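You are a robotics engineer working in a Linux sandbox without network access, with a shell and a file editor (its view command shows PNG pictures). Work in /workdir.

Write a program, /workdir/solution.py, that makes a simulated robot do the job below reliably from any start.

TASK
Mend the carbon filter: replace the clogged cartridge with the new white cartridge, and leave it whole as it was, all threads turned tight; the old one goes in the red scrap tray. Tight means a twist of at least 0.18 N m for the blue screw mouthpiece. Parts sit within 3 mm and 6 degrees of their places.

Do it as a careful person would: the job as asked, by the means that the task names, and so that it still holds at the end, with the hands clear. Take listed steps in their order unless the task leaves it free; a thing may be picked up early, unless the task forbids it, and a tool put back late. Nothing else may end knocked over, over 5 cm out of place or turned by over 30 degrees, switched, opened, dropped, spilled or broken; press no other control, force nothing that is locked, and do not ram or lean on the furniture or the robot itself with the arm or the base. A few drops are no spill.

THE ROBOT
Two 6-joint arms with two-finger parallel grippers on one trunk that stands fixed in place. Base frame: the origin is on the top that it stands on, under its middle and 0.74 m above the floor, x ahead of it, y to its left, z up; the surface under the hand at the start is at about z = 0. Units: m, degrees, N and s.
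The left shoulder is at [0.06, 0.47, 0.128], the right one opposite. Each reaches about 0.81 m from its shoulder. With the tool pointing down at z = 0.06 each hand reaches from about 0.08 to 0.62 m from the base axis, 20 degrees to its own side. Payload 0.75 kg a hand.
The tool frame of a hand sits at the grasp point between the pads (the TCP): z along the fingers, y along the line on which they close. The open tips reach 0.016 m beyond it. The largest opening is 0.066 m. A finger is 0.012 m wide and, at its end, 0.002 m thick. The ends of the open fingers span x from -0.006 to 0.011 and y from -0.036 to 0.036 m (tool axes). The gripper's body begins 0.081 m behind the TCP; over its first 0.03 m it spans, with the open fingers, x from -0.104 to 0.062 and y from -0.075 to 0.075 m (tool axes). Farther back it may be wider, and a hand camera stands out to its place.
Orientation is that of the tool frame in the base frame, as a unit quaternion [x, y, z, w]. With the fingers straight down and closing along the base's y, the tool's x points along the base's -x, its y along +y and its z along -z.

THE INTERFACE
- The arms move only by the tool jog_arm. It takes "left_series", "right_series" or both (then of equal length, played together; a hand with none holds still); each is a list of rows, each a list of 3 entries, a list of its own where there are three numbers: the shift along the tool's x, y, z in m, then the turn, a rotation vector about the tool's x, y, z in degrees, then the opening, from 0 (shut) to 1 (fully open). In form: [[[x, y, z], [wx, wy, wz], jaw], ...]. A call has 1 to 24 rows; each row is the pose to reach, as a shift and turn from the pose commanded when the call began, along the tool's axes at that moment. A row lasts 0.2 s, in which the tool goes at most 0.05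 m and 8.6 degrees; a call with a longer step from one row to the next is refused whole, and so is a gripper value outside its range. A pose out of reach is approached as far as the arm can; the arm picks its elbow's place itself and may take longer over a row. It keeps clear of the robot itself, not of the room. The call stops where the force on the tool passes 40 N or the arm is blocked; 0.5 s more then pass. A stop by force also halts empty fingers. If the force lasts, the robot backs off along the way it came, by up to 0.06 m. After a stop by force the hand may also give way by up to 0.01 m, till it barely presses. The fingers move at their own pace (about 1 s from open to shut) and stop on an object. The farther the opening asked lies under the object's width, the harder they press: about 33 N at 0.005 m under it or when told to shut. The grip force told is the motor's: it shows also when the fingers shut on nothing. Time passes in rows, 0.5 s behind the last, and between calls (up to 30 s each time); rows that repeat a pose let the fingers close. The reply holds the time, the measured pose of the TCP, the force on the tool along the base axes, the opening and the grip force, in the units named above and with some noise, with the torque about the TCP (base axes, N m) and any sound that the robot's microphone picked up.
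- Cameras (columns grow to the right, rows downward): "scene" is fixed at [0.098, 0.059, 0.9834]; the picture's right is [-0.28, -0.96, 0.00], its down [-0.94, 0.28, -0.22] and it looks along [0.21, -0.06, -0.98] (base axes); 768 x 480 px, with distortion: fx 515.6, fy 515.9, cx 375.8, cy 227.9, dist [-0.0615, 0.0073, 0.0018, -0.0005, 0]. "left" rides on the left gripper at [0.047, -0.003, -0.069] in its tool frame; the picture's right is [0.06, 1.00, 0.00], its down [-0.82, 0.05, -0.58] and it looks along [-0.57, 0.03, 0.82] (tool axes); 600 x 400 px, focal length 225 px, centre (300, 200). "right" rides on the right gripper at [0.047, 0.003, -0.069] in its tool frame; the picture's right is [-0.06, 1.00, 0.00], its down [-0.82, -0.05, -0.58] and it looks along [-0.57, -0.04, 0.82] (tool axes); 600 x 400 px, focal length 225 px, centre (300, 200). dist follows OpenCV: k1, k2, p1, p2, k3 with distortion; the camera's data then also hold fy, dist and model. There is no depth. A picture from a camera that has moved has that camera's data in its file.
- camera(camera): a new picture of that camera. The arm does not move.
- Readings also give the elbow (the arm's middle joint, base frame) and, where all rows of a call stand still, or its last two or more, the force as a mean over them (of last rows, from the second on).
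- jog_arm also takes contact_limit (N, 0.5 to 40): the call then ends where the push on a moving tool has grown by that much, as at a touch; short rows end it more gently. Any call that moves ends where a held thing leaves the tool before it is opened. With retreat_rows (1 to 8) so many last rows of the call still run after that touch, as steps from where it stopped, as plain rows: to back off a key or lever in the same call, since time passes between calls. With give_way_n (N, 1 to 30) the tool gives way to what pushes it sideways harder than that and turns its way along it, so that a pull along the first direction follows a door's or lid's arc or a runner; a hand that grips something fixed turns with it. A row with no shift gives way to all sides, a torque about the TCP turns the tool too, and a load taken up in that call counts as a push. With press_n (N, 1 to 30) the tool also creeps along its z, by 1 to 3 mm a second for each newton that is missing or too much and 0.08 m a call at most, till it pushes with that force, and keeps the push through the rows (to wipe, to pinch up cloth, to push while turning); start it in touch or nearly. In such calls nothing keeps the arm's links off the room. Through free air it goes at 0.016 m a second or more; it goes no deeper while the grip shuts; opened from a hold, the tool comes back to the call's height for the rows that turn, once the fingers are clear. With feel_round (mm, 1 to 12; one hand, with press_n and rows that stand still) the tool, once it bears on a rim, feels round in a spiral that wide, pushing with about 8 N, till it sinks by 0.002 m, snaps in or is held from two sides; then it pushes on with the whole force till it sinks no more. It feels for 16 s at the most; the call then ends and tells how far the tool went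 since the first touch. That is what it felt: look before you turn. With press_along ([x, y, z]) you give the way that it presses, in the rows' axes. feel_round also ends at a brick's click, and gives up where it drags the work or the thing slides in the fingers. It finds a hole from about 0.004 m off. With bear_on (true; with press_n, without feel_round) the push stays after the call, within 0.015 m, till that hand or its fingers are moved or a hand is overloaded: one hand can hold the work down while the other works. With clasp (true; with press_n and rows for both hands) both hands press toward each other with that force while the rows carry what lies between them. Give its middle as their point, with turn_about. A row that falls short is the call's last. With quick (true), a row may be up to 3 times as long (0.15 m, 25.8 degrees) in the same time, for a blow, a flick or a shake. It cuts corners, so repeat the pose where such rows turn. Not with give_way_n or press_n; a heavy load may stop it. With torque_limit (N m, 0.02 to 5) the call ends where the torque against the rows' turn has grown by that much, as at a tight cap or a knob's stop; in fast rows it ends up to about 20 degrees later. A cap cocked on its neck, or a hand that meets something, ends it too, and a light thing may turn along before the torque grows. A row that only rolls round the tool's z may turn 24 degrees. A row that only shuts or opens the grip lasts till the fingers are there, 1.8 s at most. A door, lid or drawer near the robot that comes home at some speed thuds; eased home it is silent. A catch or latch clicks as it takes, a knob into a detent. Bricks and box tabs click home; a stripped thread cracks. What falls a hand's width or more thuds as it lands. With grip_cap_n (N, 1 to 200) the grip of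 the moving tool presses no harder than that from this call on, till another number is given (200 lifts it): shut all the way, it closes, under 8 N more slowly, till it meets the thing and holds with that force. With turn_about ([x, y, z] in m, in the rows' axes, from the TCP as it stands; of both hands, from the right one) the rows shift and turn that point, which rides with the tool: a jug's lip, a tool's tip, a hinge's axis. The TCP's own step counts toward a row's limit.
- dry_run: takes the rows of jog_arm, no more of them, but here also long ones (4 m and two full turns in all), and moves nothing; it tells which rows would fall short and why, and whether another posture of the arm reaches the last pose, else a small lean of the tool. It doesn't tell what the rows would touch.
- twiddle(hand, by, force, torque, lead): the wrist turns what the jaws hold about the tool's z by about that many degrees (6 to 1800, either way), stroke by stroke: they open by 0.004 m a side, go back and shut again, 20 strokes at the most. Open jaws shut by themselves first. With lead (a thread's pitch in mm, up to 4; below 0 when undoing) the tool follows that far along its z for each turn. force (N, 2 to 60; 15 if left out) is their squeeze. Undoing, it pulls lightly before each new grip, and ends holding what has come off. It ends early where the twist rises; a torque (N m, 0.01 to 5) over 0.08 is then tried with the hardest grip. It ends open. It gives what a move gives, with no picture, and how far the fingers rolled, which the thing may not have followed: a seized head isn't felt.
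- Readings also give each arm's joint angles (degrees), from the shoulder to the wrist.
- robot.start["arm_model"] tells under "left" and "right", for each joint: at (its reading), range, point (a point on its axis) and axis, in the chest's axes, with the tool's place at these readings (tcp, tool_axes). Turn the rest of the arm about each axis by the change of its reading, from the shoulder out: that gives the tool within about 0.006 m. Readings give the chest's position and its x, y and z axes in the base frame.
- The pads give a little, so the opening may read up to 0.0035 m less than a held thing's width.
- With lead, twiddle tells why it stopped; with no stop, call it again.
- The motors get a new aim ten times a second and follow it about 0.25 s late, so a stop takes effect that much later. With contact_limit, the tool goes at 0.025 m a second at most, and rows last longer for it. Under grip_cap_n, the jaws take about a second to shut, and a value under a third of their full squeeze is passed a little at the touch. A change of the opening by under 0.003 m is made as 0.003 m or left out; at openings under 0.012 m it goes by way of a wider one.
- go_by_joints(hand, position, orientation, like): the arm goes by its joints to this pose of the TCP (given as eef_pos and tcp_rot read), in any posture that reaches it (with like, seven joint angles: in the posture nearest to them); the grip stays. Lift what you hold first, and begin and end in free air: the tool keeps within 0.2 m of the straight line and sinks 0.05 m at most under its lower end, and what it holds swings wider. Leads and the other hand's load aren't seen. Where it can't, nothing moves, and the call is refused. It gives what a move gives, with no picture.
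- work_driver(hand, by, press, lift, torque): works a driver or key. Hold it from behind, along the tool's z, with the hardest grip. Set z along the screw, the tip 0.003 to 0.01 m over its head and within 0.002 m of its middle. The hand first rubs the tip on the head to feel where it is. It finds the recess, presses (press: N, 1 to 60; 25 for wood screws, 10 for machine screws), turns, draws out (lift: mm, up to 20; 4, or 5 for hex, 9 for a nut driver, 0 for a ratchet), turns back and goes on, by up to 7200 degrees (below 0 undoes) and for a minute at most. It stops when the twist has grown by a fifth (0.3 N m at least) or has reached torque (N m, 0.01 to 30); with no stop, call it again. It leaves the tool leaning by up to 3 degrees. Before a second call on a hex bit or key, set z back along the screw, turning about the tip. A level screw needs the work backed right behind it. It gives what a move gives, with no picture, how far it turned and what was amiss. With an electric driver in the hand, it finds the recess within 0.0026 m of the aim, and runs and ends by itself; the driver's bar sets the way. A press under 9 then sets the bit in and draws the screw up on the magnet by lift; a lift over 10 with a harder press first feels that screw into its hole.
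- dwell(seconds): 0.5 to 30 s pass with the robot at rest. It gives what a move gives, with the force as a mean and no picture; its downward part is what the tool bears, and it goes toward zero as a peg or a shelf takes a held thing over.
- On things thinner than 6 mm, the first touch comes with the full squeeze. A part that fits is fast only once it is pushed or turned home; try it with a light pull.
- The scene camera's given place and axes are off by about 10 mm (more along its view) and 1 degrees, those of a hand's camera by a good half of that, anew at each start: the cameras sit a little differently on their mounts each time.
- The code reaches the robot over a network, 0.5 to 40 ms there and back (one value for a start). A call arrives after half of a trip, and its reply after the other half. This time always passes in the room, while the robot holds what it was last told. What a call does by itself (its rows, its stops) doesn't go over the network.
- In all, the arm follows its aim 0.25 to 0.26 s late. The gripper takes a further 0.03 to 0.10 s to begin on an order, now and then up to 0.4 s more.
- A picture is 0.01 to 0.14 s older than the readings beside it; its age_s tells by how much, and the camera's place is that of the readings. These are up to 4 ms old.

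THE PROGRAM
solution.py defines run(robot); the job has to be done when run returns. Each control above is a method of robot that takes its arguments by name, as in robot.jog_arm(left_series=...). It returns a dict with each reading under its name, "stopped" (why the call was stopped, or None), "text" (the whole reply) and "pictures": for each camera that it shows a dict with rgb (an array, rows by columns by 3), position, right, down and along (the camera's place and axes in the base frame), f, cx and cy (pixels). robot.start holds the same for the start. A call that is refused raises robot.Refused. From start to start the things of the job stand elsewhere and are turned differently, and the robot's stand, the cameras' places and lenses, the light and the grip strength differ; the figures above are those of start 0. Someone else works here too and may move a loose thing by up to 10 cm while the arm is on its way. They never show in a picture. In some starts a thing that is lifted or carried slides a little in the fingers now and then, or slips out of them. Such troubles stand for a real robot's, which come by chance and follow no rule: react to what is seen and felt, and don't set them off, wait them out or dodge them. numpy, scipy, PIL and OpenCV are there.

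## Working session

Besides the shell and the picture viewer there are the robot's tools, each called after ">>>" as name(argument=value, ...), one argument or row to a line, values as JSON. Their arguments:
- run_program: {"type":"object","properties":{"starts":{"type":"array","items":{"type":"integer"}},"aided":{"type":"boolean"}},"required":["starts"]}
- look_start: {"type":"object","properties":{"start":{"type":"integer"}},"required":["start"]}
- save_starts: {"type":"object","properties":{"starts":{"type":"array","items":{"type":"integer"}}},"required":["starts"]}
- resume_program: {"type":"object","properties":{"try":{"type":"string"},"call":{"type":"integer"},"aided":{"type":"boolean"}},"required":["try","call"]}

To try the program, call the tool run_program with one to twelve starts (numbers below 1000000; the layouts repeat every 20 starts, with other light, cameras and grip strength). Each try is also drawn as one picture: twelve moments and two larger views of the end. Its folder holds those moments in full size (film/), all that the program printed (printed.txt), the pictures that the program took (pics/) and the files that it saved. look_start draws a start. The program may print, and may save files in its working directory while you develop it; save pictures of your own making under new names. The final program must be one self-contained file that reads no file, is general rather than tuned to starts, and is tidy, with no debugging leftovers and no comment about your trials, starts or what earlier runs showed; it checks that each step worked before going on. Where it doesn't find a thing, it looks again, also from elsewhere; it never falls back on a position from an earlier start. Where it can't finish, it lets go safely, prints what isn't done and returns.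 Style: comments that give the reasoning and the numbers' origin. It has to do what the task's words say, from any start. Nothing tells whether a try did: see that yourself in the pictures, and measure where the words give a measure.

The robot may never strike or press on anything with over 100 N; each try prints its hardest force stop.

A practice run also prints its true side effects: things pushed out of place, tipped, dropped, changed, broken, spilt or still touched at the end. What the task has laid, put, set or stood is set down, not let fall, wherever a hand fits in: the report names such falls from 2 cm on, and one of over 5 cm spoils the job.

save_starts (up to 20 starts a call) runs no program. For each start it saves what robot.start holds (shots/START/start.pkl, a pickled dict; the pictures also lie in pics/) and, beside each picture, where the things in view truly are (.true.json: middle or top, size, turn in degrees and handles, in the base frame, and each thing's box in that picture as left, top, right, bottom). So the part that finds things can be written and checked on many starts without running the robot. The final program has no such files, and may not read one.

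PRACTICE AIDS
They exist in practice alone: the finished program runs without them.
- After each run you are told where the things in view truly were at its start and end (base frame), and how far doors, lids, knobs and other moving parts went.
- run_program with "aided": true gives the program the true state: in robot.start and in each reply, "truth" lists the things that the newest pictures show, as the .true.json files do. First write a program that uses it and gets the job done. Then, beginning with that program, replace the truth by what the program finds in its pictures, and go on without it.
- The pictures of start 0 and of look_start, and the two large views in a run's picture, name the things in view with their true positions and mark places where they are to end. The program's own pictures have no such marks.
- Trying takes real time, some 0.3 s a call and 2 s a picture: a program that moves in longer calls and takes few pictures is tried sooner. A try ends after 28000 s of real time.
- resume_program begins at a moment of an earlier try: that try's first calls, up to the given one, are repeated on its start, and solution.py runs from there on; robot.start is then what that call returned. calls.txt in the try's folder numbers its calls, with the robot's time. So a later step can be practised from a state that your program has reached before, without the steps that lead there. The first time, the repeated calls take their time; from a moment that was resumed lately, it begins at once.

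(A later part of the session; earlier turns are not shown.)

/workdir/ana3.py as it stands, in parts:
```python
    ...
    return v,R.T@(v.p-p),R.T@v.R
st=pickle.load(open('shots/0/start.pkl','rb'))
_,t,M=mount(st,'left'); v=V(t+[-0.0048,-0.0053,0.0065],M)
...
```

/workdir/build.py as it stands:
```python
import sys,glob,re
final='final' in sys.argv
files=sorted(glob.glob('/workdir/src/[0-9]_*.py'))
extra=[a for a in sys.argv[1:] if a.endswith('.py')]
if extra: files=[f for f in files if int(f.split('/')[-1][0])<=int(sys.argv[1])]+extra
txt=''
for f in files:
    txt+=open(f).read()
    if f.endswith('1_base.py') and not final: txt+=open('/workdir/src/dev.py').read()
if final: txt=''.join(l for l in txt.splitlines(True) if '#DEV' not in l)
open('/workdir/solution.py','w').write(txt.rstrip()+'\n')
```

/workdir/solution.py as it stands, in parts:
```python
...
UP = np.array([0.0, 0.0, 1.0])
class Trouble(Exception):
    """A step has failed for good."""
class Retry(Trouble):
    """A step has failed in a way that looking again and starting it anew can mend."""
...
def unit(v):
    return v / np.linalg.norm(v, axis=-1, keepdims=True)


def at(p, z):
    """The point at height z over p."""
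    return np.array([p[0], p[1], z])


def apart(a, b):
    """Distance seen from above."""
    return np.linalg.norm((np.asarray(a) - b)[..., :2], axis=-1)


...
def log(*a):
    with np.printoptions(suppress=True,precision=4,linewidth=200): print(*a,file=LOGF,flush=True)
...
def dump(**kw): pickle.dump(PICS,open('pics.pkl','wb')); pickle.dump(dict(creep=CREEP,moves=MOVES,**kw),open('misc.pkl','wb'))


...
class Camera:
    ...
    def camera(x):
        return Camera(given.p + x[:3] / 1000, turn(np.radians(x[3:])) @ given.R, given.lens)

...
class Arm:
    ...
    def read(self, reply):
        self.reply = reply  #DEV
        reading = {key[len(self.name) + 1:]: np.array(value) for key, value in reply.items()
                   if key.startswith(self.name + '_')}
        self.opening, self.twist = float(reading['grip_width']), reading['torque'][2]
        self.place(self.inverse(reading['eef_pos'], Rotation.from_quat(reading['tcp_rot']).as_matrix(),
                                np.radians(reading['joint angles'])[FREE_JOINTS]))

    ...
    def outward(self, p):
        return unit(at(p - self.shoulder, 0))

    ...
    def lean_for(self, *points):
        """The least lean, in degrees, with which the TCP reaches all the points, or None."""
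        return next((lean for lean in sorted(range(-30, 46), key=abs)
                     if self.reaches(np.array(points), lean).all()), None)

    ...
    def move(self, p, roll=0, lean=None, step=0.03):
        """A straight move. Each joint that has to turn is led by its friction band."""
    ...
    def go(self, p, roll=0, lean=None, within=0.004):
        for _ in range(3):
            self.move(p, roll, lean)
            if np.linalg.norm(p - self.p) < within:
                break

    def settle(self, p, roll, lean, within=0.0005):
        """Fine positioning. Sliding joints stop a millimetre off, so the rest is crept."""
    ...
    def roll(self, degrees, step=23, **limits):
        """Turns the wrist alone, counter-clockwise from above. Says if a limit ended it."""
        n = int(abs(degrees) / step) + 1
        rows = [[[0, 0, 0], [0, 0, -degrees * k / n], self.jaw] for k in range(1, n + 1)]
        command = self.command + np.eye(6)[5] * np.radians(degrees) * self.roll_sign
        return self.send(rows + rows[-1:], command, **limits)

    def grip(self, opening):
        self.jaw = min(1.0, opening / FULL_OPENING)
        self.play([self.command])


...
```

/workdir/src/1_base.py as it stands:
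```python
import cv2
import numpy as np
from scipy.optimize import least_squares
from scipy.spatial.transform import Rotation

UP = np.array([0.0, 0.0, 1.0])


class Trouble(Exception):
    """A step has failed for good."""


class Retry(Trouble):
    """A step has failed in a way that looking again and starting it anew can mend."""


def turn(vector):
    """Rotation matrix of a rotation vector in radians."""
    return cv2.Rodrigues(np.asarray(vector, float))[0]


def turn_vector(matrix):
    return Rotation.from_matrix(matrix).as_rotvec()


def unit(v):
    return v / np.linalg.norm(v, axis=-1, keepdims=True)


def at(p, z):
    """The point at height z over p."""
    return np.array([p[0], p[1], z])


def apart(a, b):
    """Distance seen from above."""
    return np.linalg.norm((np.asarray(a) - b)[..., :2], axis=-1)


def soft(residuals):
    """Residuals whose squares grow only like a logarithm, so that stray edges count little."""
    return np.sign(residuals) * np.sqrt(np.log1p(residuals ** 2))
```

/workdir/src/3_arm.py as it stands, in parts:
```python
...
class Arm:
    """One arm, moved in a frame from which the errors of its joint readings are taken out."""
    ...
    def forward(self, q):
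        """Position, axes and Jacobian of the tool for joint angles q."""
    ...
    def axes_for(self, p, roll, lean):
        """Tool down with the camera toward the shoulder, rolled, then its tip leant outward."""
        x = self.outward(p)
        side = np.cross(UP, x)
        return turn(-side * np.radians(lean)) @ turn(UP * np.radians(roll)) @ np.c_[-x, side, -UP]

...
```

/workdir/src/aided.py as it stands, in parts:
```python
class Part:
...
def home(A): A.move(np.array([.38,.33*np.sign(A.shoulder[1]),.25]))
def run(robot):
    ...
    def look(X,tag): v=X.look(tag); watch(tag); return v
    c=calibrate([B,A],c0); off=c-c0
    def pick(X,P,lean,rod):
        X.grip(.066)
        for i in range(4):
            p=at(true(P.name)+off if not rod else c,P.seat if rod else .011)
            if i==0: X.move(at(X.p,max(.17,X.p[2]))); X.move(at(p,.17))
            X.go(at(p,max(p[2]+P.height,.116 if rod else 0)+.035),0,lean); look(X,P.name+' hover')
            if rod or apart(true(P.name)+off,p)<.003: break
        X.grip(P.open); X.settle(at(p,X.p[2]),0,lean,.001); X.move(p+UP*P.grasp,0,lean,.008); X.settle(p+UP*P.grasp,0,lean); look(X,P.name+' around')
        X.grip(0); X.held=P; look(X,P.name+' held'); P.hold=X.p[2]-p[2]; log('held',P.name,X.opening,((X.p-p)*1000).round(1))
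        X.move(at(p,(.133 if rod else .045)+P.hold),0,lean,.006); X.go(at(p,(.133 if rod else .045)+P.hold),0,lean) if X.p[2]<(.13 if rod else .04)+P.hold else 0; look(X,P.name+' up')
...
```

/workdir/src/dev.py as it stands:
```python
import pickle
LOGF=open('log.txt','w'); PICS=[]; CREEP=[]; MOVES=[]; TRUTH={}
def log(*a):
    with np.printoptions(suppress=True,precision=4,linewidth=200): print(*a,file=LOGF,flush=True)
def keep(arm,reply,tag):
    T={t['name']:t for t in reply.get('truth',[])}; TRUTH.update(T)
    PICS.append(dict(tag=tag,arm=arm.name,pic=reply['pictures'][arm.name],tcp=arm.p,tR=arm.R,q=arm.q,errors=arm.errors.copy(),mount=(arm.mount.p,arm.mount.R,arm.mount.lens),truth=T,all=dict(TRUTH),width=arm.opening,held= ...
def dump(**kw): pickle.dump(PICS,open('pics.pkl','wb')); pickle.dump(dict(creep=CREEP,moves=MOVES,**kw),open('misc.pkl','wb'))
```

View /workdir/v/m.png

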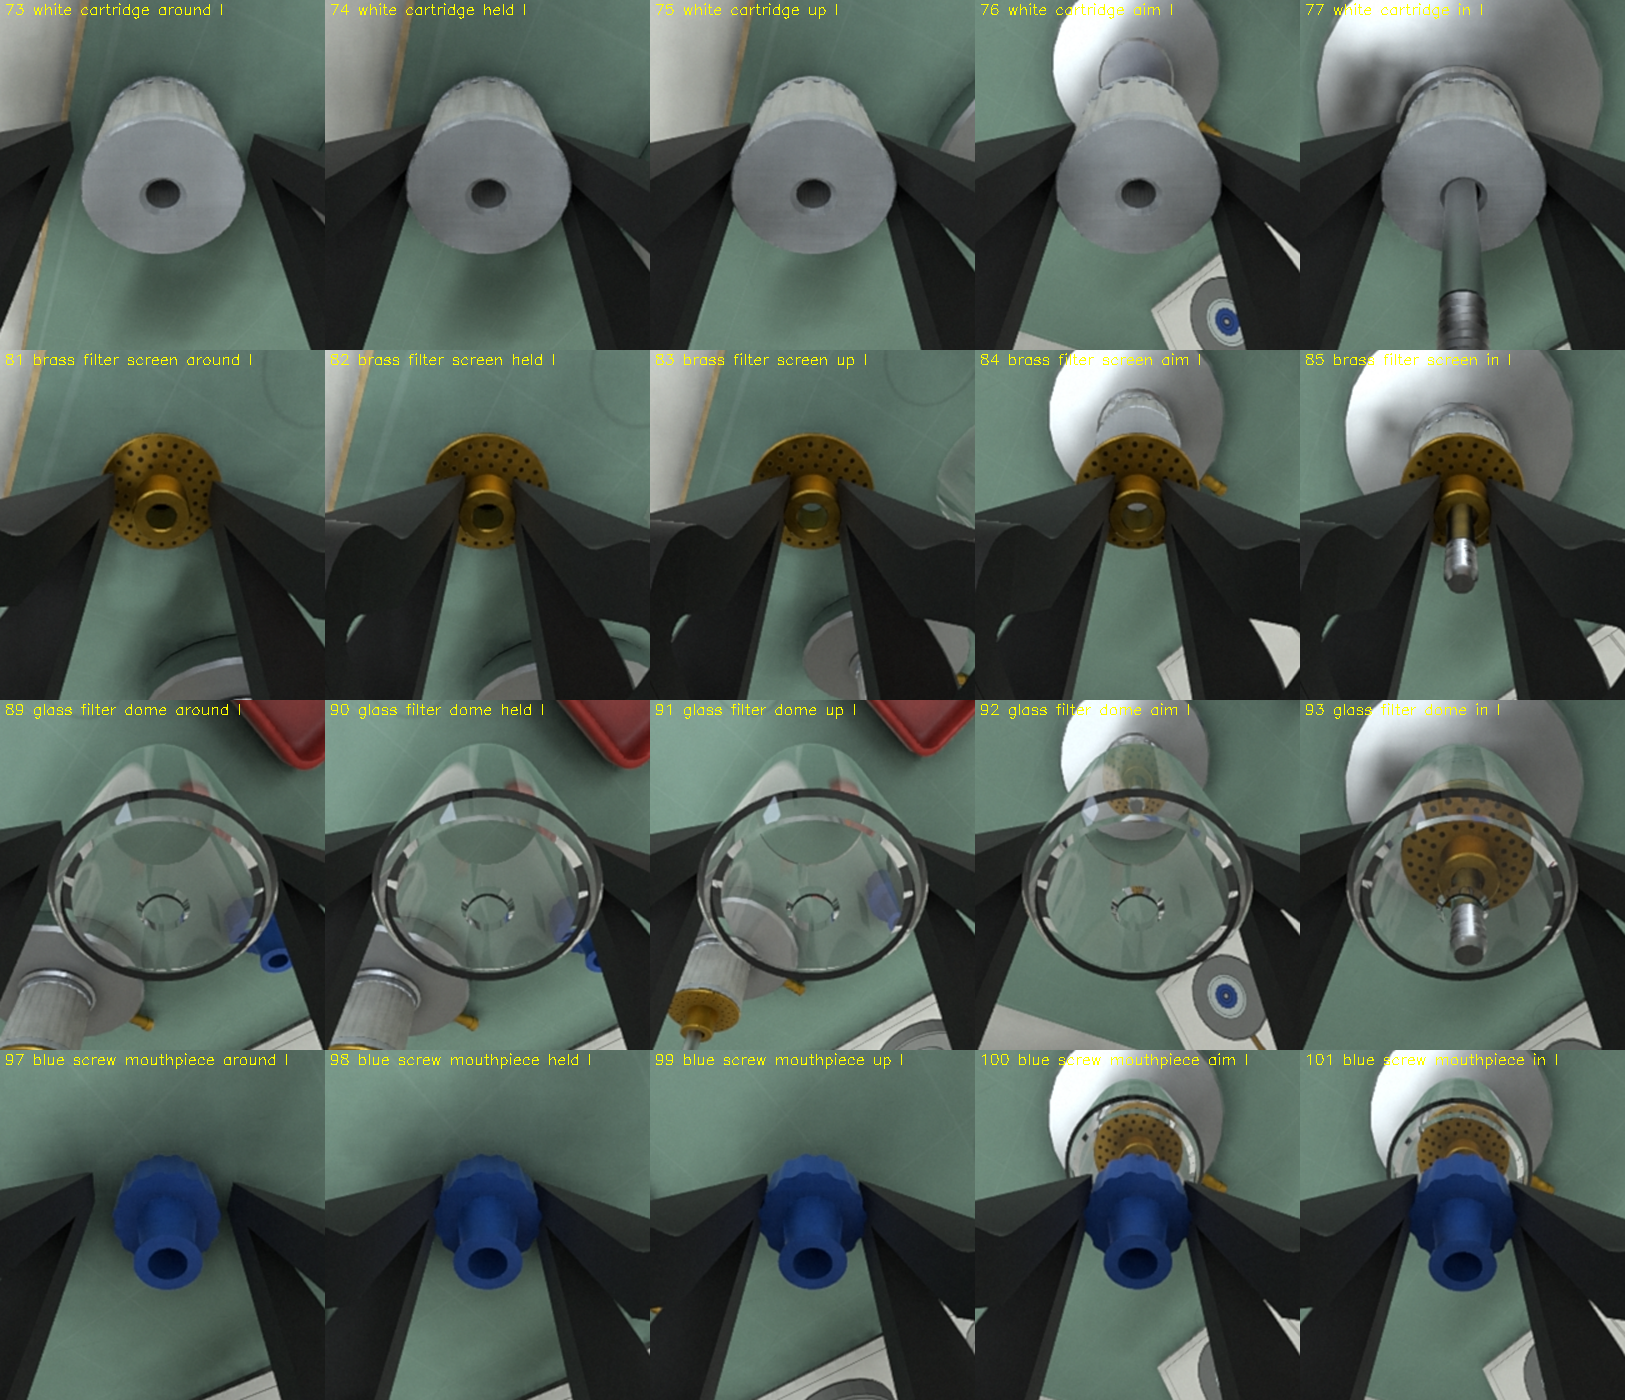

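```bash
cd /workdir && python3 - <<'E'
s=open('src/aided.py').read()
i=s.index("    def pick(X,P,lean,rod):")
new='''    def rel(X,P): t=TRUTH[P.name]; return ((np.array(t['centre'])+off-X.p)*1000).round(0),t['tilt']
    def pick(X,P,lean,rod):
        X.grip(.066)
        for i in range(4):
            p=at(true(P.name)+off if not rod else c,P.seat if rod else .011)
            if i==0: X.move(at(X.p,max(.17,X.p[2]))); X.move(at(p,.17))
            X.go(at(p,max(p[2]+P.height,.116 if rod else 0)+.035),0,lean); look(X,P.name+' hover')
            if rod or apart(true(P.name)+off,p)<.003: break
            print('MOVED',P.name,(true(P.name)+off-p)[:2].round(3),TRUTH[P.name]['tilt'])
        X.grip(P.open); X.settle(at(p,X.p[2]),0,lean,.001); X.move(p+UP*P.grasp,0,lean,.008); X.settle(p+UP*P.grasp,0,lean); look(X,P.name+' around')
        if apart(true(P.name)+off,p)>.006: print('MOVED LATE',P.name,(true(P.name)+off-p)[:2].round(3)); raise Retry('moved')
        X.grip(0); X.held=P; look(X,P.name+' held'); P.hold=X.p[2]-p[2]; P.rel=rel(X,P); P.t0=X.reply['time']; P.p0=X.p; log('held',P.name,X.opening,((X.p-p)*1000).round(1))
        X.move(at(p,(.133 if rod else .045)+P.hold),0,lean,.006); X.go(at(p,(.133 if rod else .045)+P.hold),0,lean) if X.p[2]<(.13 if rod else .04)+P.hold else 0; slid(X,P,'up')
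    def slid(X,P,tag):
        look(X,P.name+' '+tag); r=rel(X,P)
        if np.abs(r[0]-P.rel[0]).max()>3.5 or r[1]>4: print('SLID',P.name,tag,r[0]-P.rel[0],r[1],X.opening)
    def put(X,P,p,lean):
        X.move(at(p,X.p[2]),0,lean); slid(X,P,'over'); X.go(p+UP*(P.hold+.012),0,lean); slid(X,P,'low'); X.move(p+UP*(P.hold-.002),0,lean,.003)
        X.held=None; X.grip(P.open); look(X,P.name+' set'); X.move(p+UP*(P.height+.035),0,lean,.01); X.grip(.066); look(X,P.name+' parked')
    def onto(X,P,lean):
        X.go(at(c+unit(at(X.p-c,0))*.13,.135+P.hold),0,lean); X.move(at(c,.135+P.hold),0,lean); X.settle(at(c,.122+P.hold),0,lean); slid(X,P,'aim')
        for i in range(4):
            X.move(at(c,P.seat+P.hold-.002),0,lean,.003); look(X,P.name+' in'); log('in',P.name,((X.p-at(c,P.seat+P.hold))*1000).round(1))
            if X.p[2]<P.seat+P.hold+(.0045 if P is M else .003): break
            print('HIGH',P.name,((X.p-at(c,P.seat+P.hold))*1000).round(1)); X.move(at(c,.125+P.hold),0,lean,.006); X.settle(at(c,.120+P.hold),0,lean)
        X.held=None; X.grip(P.open); look(X,P.name+' on'); X.move(at(c,.17),0,None,.01); X.grip(.066); look(X,P.name+' done')
    def carry(X,P,p):
        for i in range(3):
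            rod=apart(true(P.name),true('steel filter foot')-[.011,0,0])<.012
            src=at(c,.135+P.grasp) if rod else at(true(P.name),.09)
            l=X.lean_for(src,at(c,.135+P.grasp) if p is None else at(p,.08))
            if l is None: print('UNREACHABLE',P.name); raise Trouble()
            try:
                pick(X,P,l,rod)
                onto(X,P,l) if p is None else put(X,P,p,l)
                return
            except Retry as e:
                print('RETRY',e,'rod' if rod else '','to rod' if p is None else '','dt %.1f'%(X.reply['time']-P.t0),'travel',((X.p-P.p0)*1000).round(0))
                X.held=None; q=X.p; look(X,'lost'); X.grip(.066); X.move(at(X.p,.22)); look(X,'lost'); TRUTH.update({t['name']:t for t in robot.camera(camera='scene')['truth']})
                t=TRUTH[P.name]; print('  lies',t['centre'],t['tilt'],'from hand',((true(P.name)-q)*1000).round(0))
                if t['tilt']>10:
                    for h,d in((.2,0),(.14,0),(.1,0),(.16,.05)):
                        g=at(true(P.name)-d*X.outward(true(P.name)),h if apart(true(P.name),c)>.1 else max(h,.16))
                        if X.lean_for(g) is not None: X.move(g); look(X,P.name+' toppled')
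                    raise Trouble()
    s=np.sign(A.shoulder[1]); mid=at(c+[-.06,-.105*s,0],.011)
    if apart(mid,A.shoulder)>.58: mid=at(c+[-.1,-.07*s,0],.011)
    if A is L and apart(true(W.name),A.shoulder)>.58:
        home(A); carry(B,W,mid); B.move(at(B.p,.17)); home(B)
    A.grip(.046); A.go(at(c,.165),-120,0); A.settle(at(c,.1235),-120,0); look(A,'screw')
    for i in range(11):
        A.grip(.02); A.roll(240); A.grip(.041); A.roll(-240)
    look(A,'screw')
    spots={M:[.06,.115*s,.011],D:[-.02,.125*s,.011],S:[-.085,.1*s,.011]}
    if A is Rr:
        cand=[np.array([x,y,.011]) for x in np.arange(-.12,.09,.01) for y in np.arange(-.33,-.05,.01) if np.hypot(x,y)>.12]
        taken=[true(W.name)-c0]
        for P in (D,M,S):
            spots[P]=min((k for k in cand if min(apart(k,t) for t in taken)>.09),key=lambda k:np.hypot(k[0],k[1])); taken.append(spots[P])
    for P in (M,D,S): carry(A,P,c+spots[P])
    if A is L: carry(A,O,at(true('red scrap tray')+off,.015))
    else:
        carry(A,O,mid); A.move(at(A.p,.17)); home(A); carry(B,O,at(true('red scrap tray')+off,.015)); B.move(at(B.p,.17)); home(B)
    for P in (W,S,D,M): carry(A,P,None)
    print('done')
  except Trouble as e:
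    print('TROUBLE',e)
  finally:
    dump()
'''
open('src/aided2.py','w').write(s[:i]+new)
E
python3 build.py 3 src/aided2.py && python3 -c "import ast;ast.parse(open('/workdir/solution.py').read())"
```

```text
(no output)
```

View /workdir/runs/016_start1/film.png

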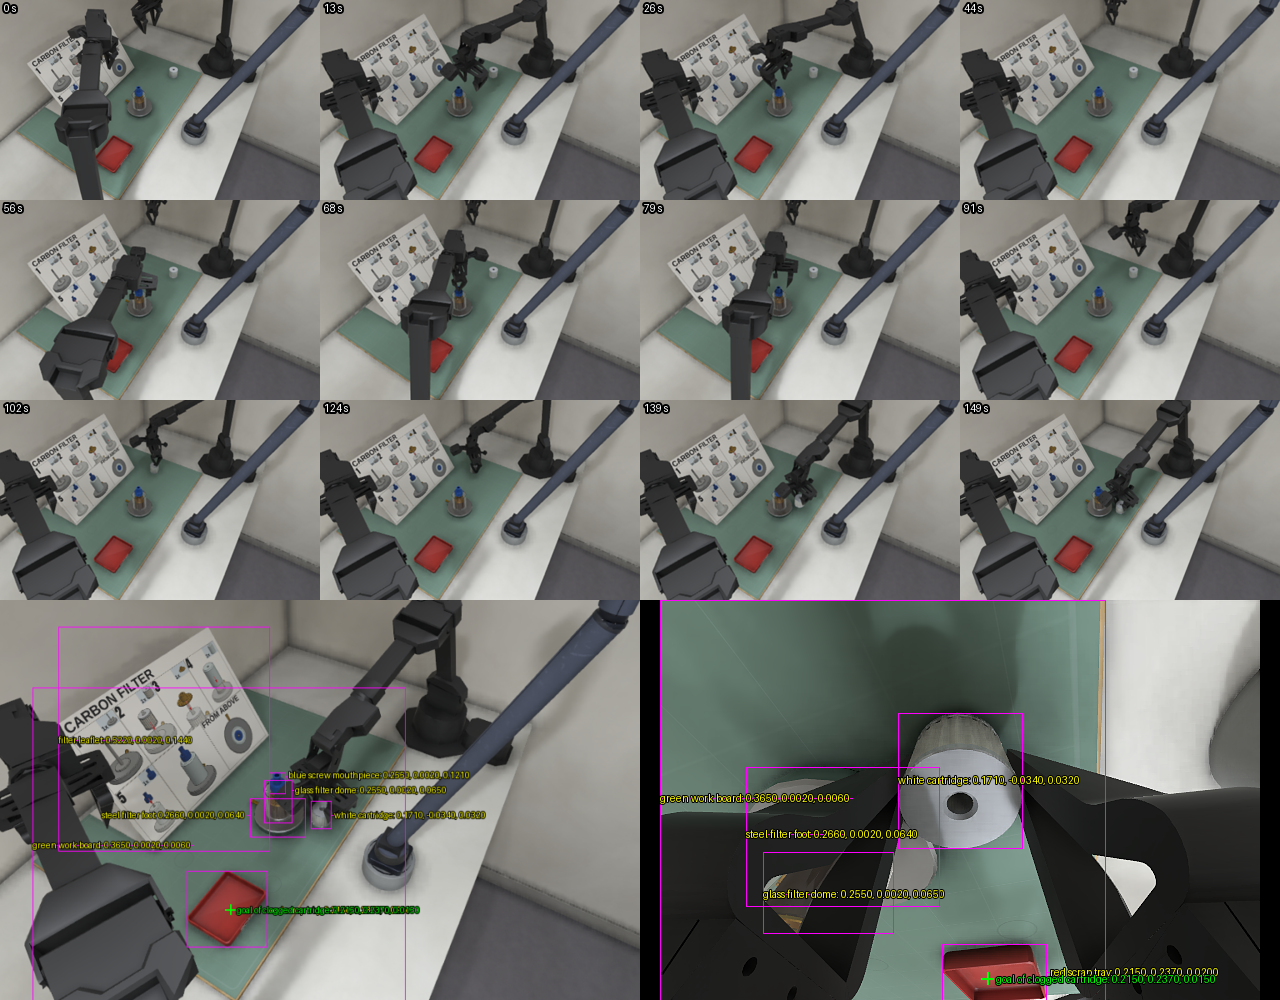

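```bash
cd /workdir && cat > /tmp/probe.py <<'E'
def run(robot):
    print(robot.start['text'][:1500])
    print([k for k in robot.start])
E
cp solution.py /tmp/sol_aided2.py; cp /tmp/probe.py solution.py; sed -n 100,110p runs/016_start1/calls.txt
```

```text
100 136.6 s jog_arm
101 136.6 s camera
102 137.9 s jog_arm
103 139.0 s jog_arm
104 140.3 s jog_arm
105 141.5 s jog_arm
106 142.8 s jog_arm
107 143.9 s jog_arm
108 143.9 s camera
109 148.6 s jog_arm
110 149.3 s jog_arm
```

>>> resume_program(
  try="016_start1",
  call=104,
)

```text
start 1: the program ran to its end; ended at 140 s after 0 calls; force stops 0; side effects: cf new is still touched; picture: runs/017_start1/film.png
truly, at the start (base frame, m): white cartridge middle [0.228, -0.262, 0.031], turned -54.0 degrees; glass filter dome middle [0.255, 0.002, 0.065], turned -90.0 degrees; blue screw mouthpiece middle [0.255, 0.002, 0.121], turned -90.0 degrees; scrap top [0.215, 0.237, 0.015], turned -90.0 degrees; filter leaflet middle [0.522, 0.002, 0.144], turned -90.0 degrees; steel filter foot middle [0.266, 0.002, 0.064], turned -90.0 degrees; green work board middle [0.365, 0.002, 0.006], turned -90.0 degrees; red scrap tray middle [0.215, 0.237, 0.02], turned -90.0 degrees
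truly, at the end (base frame, m): white cartridge middle [0.168, -0.026, 0.041], turned -17.0 degrees; glass filter dome middle [0.255, 0.002, 0.065], turned -90.0 degrees; blue screw mouthpiece middle [0.255, 0.002, 0.121], turned -90.0 degrees; scrap top [0.215, 0.237, 0.015], turned -90.0 degrees; steel filter foot middle [0.266, 0.002, 0.064], turned -90.0 degrees; green work board middle [0.365, 0.002, 0.006], turned -90.0 degrees; red scrap tray middle [0.215, 0.237, 0.02], turned -90.0 degrees; filter leaflet middle [0.522, 0.002, 0.144], turned -90.0 degrees
time: 140.3
left_eef_pos: [0.3656, 0.3377, 0.2616]
left_tcp_rot: [0.169, 0.984, -0.053, -0.026]
left_wrist_force: [0.9, -0.3, -0.8]
left_torque: [0.01, 0.02, 0.04]
left_grip_width: 0.0659
left_grasp_force: 0.2
left_joint angles: [19.5, -3.6, 0.0, 88.2, 6.5, 97.4, 0.7]
left_elbow: [0.0981, 0.4568, 0.4308]
right_eef_pos: [0.1648, -0.0249, 0.0466]
right_tcp_rot: [-0.624, 0.781, 0.007, 0.008]
right_wrist_force: [-2.9, -12.8, -0.8]
right_torque: [0.28, -0.16, 0.07]
right_grip_width: 0.0413
right_grasp_force: 26.6
right_joint angles: [76.7, 25.2, 0.0, 90.0, 0.2, 63.6, -0.7]
right_elbow: [0.102, -0.293, 0.374]
right hand out of reach, approached as far as the arm can: row 4 (row 4: the arm would meet the robot's body; short by 0.017 m and 2.0 degrees)
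right joints allow a turn about the tool's z of: [170.0, 0.0]
chest position: [0.0, 0.0001, 0.1278]
chest axes: [[1.0, 0.0, 0.0], [0.0, 1.0, 0.0], [0.0, 0.0, 1.0]]
['stopped', 'text', 'time', 'left_eef_pos', 'left_tcp_rot', 'left_wrist_force', 'left_torque', 'left_grip_width', 'left_grasp_force', 'left_joint angles', 'left_elbow', 'right_eef_pos', 'right_tcp_rot', 'right_wrist_force', 'right_torque', 'right_grip_width', 'right_grasp_force', 'right_joint angles', 'right_elbow', 'right hand out of reach, approached as far as the arm can', "right joints allow a turn about the tool's z of", 'chest position', 'chest axes', 'pictures', 'arm_model']
```

```bash
cd /workdir && cat > src/probe.py <<'E'
def run(robot):
    L,R=Arm(robot,'left'),Arm(robot,'right')
    for X in (L,R): X.move(np.array([.38,.33*np.sign(X.shoulder[1]),.25]))
    def ok(X,p,roll,lean,show=False):
        p0,R0,_=X.forward(X.command); rows=[]
        for g in (np.array([.3,p[1],p[2]]),p):
            Rg=X.axes_for(g,roll,lean); rows.append([list(R0.T@(g-p0)),list(np.degrees(turn_vector(R0.T@Rg))),1.])
        r=robot.dry_run(**{X.name+'_series':rows})
        if show: print(r['text'],{k:v for k,v in r.items() if k!='text'})
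        return r['text']
    ok(R,np.array([.14,0,.04]),0,0,True); ok(R,np.array([.24,0,.04]),0,0,True)
    for X,s in ((R,-1),(L,1)):
      for z,roll,lean in ((.04,0,0),(.17,0,0),(.04,0,20),(.04,60*s,0),(.04,-60*s,0)):
        out=[]
        for y in (.3,.2,.15,.1,.05,0,-.05,-.1):
            xs=None
            for x in np.arange(.2,.03,-.02):
                if 'body' in ok(X,np.array([x,y*s,z]),roll,lean): break
                xs=x
            out.append('%.2f'%xs if xs else '-')
        print(X.name,z,roll,lean,out)
E
python3 build.py 3 src/probe.py
```

```text
(no output)
```

>>> run_program(
  starts=[1],
)

```text
start 1: the program ran to its end; ended at 8 s after 411 calls; force stops 0; side effects: none; picture: runs/018_start1/film.png
truly, at the start (base frame, m): white cartridge middle [0.228, -0.262, 0.031], turned -54.0 degrees; glass filter dome middle [0.255, 0.002, 0.065], turned -90.0 degrees; blue screw mouthpiece middle [0.255, 0.002, 0.121], turned -90.0 degrees; scrap top [0.215, 0.237, 0.015], turned -90.0 degrees; filter leaflet middle [0.522, 0.002, 0.144], turned -90.0 degrees; steel filter foot middle [0.266, 0.002, 0.064], turned -90.0 degrees; green work board middle [0.365, 0.002, 0.006], turned -90.0 degrees; red scrap tray middle [0.215, 0.237, 0.02], turned -90.0 degrees
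truly, at the end (base frame, m): white cartridge middle [0.228, -0.262, 0.031], turned -54.0 degrees; glass filter dome middle [0.255, 0.002, 0.065], turned -90.0 degrees; blue screw mouthpiece middle [0.255, 0.002, 0.121], turned -90.0 degrees; scrap top [0.215, 0.237, 0.015], turned -90.0 degrees; red scrap tray middle [0.215, 0.237, 0.02], turned -90.0 degrees; filter leaflet middle [0.522, 0.002, 0.144], turned -90.0 degrees; green work board middle [0.365, 0.002, 0.006], turned -90.0 degrees; steel filter foot middle [0.266, 0.002, 0.064], turned -90.0 degrees
right hand would fall short: row 2 (row 2: the arm would meet the robot's body; short by 0.03 m and 3.0 degrees; no clear posture reaches the last pose from here; it does with the tool turned by [-9.0, 12.0, 0.0] degrees about the base axes) {'stopped': None, 'right hand would fall short': "row 2 (row 2: the arm would meet the robot's body; short by 0.03 m and 3.0 degrees; no clear posture reaches the last pose from here; it does with the tool turned by [-9.0, 12.0, 0.0] degrees about the base axes)", 'pictures': {}}
every row is in reach {'stopped': None, 'every row is in reach': '', 'pictures': {}}
right 0.04 0 0 ['0.10', '0.12', '0.14', '0.16', '0.16', '0.18', '0.18', '0.04']
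right 0.17 0 0 ['0.10', '0.14', '0.14', '0.16', '0.16', '0.18', '0.04', '0.04']
right 0.04 0 20 ['0.10', '0.12', '0.14', '0.16', '0.16', '0.18', '0.18', '0.20']
right 0.04 -60 0 ['0.10', '0.12', '0.14', '0.16', '0.16', '0.18', '0.18', '0.04']
right 0.04 60 0 ['0.10', '0.12', '0.14', '0.16', '0.16', '0.18', '0.18', '0.04']
left 0.04 0 0 ['0.10', '0.14', '0.14', '0.16', '0.16', '0.18', '0.18', '0.04']
left 0.17 0 0 ['0.10', '0.14', '0.14', '0.16', '0.16', '0.18', '0.04', '0.04']
left 0.04 0 20 ['0.10', '0.12', '0.14', '0.16', '0.16', '0.18', '0.18', '0.20']
left 0.04 60 0 ['0.10', '0.12', '0.14', '0.16', '0.16', '0.18', '0.18', '0.04']
left 0.04 -60 0 ['0.10', '0.12', '0.14', '0.16', '0.16', '0.18', '0.18', '0.04']
```

```bash
cd /workdir && python3 - <<'E'
import pickle,json,glob,numpy as np
s=open('src/aided2.py').read()
s=s.replace("""mid=at(c+[-.06,-.105*s,0],.011)
    if apart(mid,A.shoulder)>.58: mid=at(c+[-.1,-.07*s,0],.011)""","""mid=at(c+[.108,-.01*s,0],.011) if c[0]<.28 else np.array([max(.2,c[0]-.115),0,.011])""")
s=s.replace("if np.hypot(x,y)>.12]","if np.hypot(x,y)>.12 and c[0]+x-.06>.29*(.47+c[1]+y)]")
s=s.replace("if A is L and apart(true(W.name),A.shoulder)>.58:","if A is L:")
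open('src/aided2.py','w').write(s)
for i in range(20):
    T={}
    for f in glob.glob(f'shots/{i}/pics/*.true.json'):
        j=json.load(open(f)); 
        for t in (j if isinstance(j,list) else j.get('things',j)): T[t['name']]=t
    w=np.array(T['white cartridge']['centre']); f=T['glass filter dome']['centre']
    print(i,f[:2],w[:2],'az %.0f'%np.degrees(np.arctan2(w[1]+.47,w[0]-.06)),'d %.2f'%np.hypot(w[1]+.47,w[0]-.06),'to filter %.3f'%np.hypot(*(w-f)[:2]))
st=pickle.load(open('shots/0/start.pkl','rb')); print(st['arm_model']['right'])
E
python3 build.py 3 src/aided2.py
```

```text
0 [0.355, 0.052] [ 0.273 -0.193] az 52 d 0.35 to filter 0.258
1 [0.255, 0.002] [ 0.228 -0.262] az 51 d 0.27 to filter 0.265
2 [0.255, 0.002] [ 0.253 -0.219] az 52 d 0.32 to filter 0.221
3 [0.305, 0.052] [ 0.344 -0.114] az 51 d 0.46 to filter 0.171
4 [0.305, -0.048] [ 0.25  -0.306] az 41 d 0.25 to filter 0.264
5 [0.305, 0.052] [ 0.269 -0.242] az 47 d 0.31 to filter 0.296
6 [0.305, -0.048] [ 0.242 -0.232] az 53 d 0.30 to filter 0.194
7 [0.255, 0.002] [ 0.221 -0.285] az 49 d 0.25 to filter 0.289
8 [0.305, -0.048] [ 0.193 -0.253] az 58 d 0.25 to filter 0.234
9 [0.255, 0.002] [ 0.142 -0.22 ] az 72 d 0.26 to filter 0.249
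10 [0.355, 0.052] [ 0.37 -0.15] az 46 d 0.45 to filter 0.203
11 [0.355, 0.002] [ 0.412 -0.191] az 38 d 0.45 to filter 0.201
12 [0.255, 0.002] [ 0.143 -0.208] az 72 d 0.27 to filter 0.238
13 [0.255, 0.002] [ 0.127 -0.202] az 76 d 0.28 to filter 0.241
14 [0.355, -0.098] [ 0.267 -0.275] az 43 d 0.28 to filter 0.198
15 [0.305, -0.048] [ 0.279 -0.201] az 51 d 0.35 to filter 0.155
16 [0.305, 0.052] [ 0.185 -0.125] az 70 d 0.37 to filter 0.214
17 [0.305, 0.002] [ 0.321 -0.284] az 35 d 0.32 to filter 0.286
18 [0.305, 0.002] [ 0.245 -0.18 ] az 57 d 0.34 to filter 0.192
19 [0.305, 0.052] [ 0.374 -0.102] az 50 d 0.48 to filter 0.169
{'at': [53.17, 26.98, 0.0, 44.18, 0.05, 109.67, 53.06], 'range': [[-175.0, 175.0], [-104.0, 70.0], [0.0, 0.0], [2.0, 178.0], [-175.0, 175.0], [-105.0, 126.0], [-175.0, 175.0]], 'point': [[0.06, -0.47, -0.048], [0.06, -0.47, 0.0], [0.06, -0.47, 0.0], [0.1734, -0.3186, 0.2404], [0.2869, -0.1671, 0.3049], [0.3436, -0.0913, 0.3372], [0.3426, -0.0925, 0.2325]], 'axis': [[0.0, 0.0, 1.0], [-0.8004, 0.5994, 0.0], [0.0, 0.0, 0.0], [-0.8004, 0.5994, 0.0], [0.5673, 0.7576, 0.3229], [-0.8006, 0.5992, 0.0008], [-0.0093, -0.0112, -0.9999]], 'slides': [False, False, False, False, False, False, False], 'tcp': [0.3418, -0.0935, 0.1375], 'tool_axes': [[-1.0, -0.0013, 0.0086], [-0.0014, 0.9999, -0.0112], [-0.0085, -0.0112, -0.9999]]}
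```

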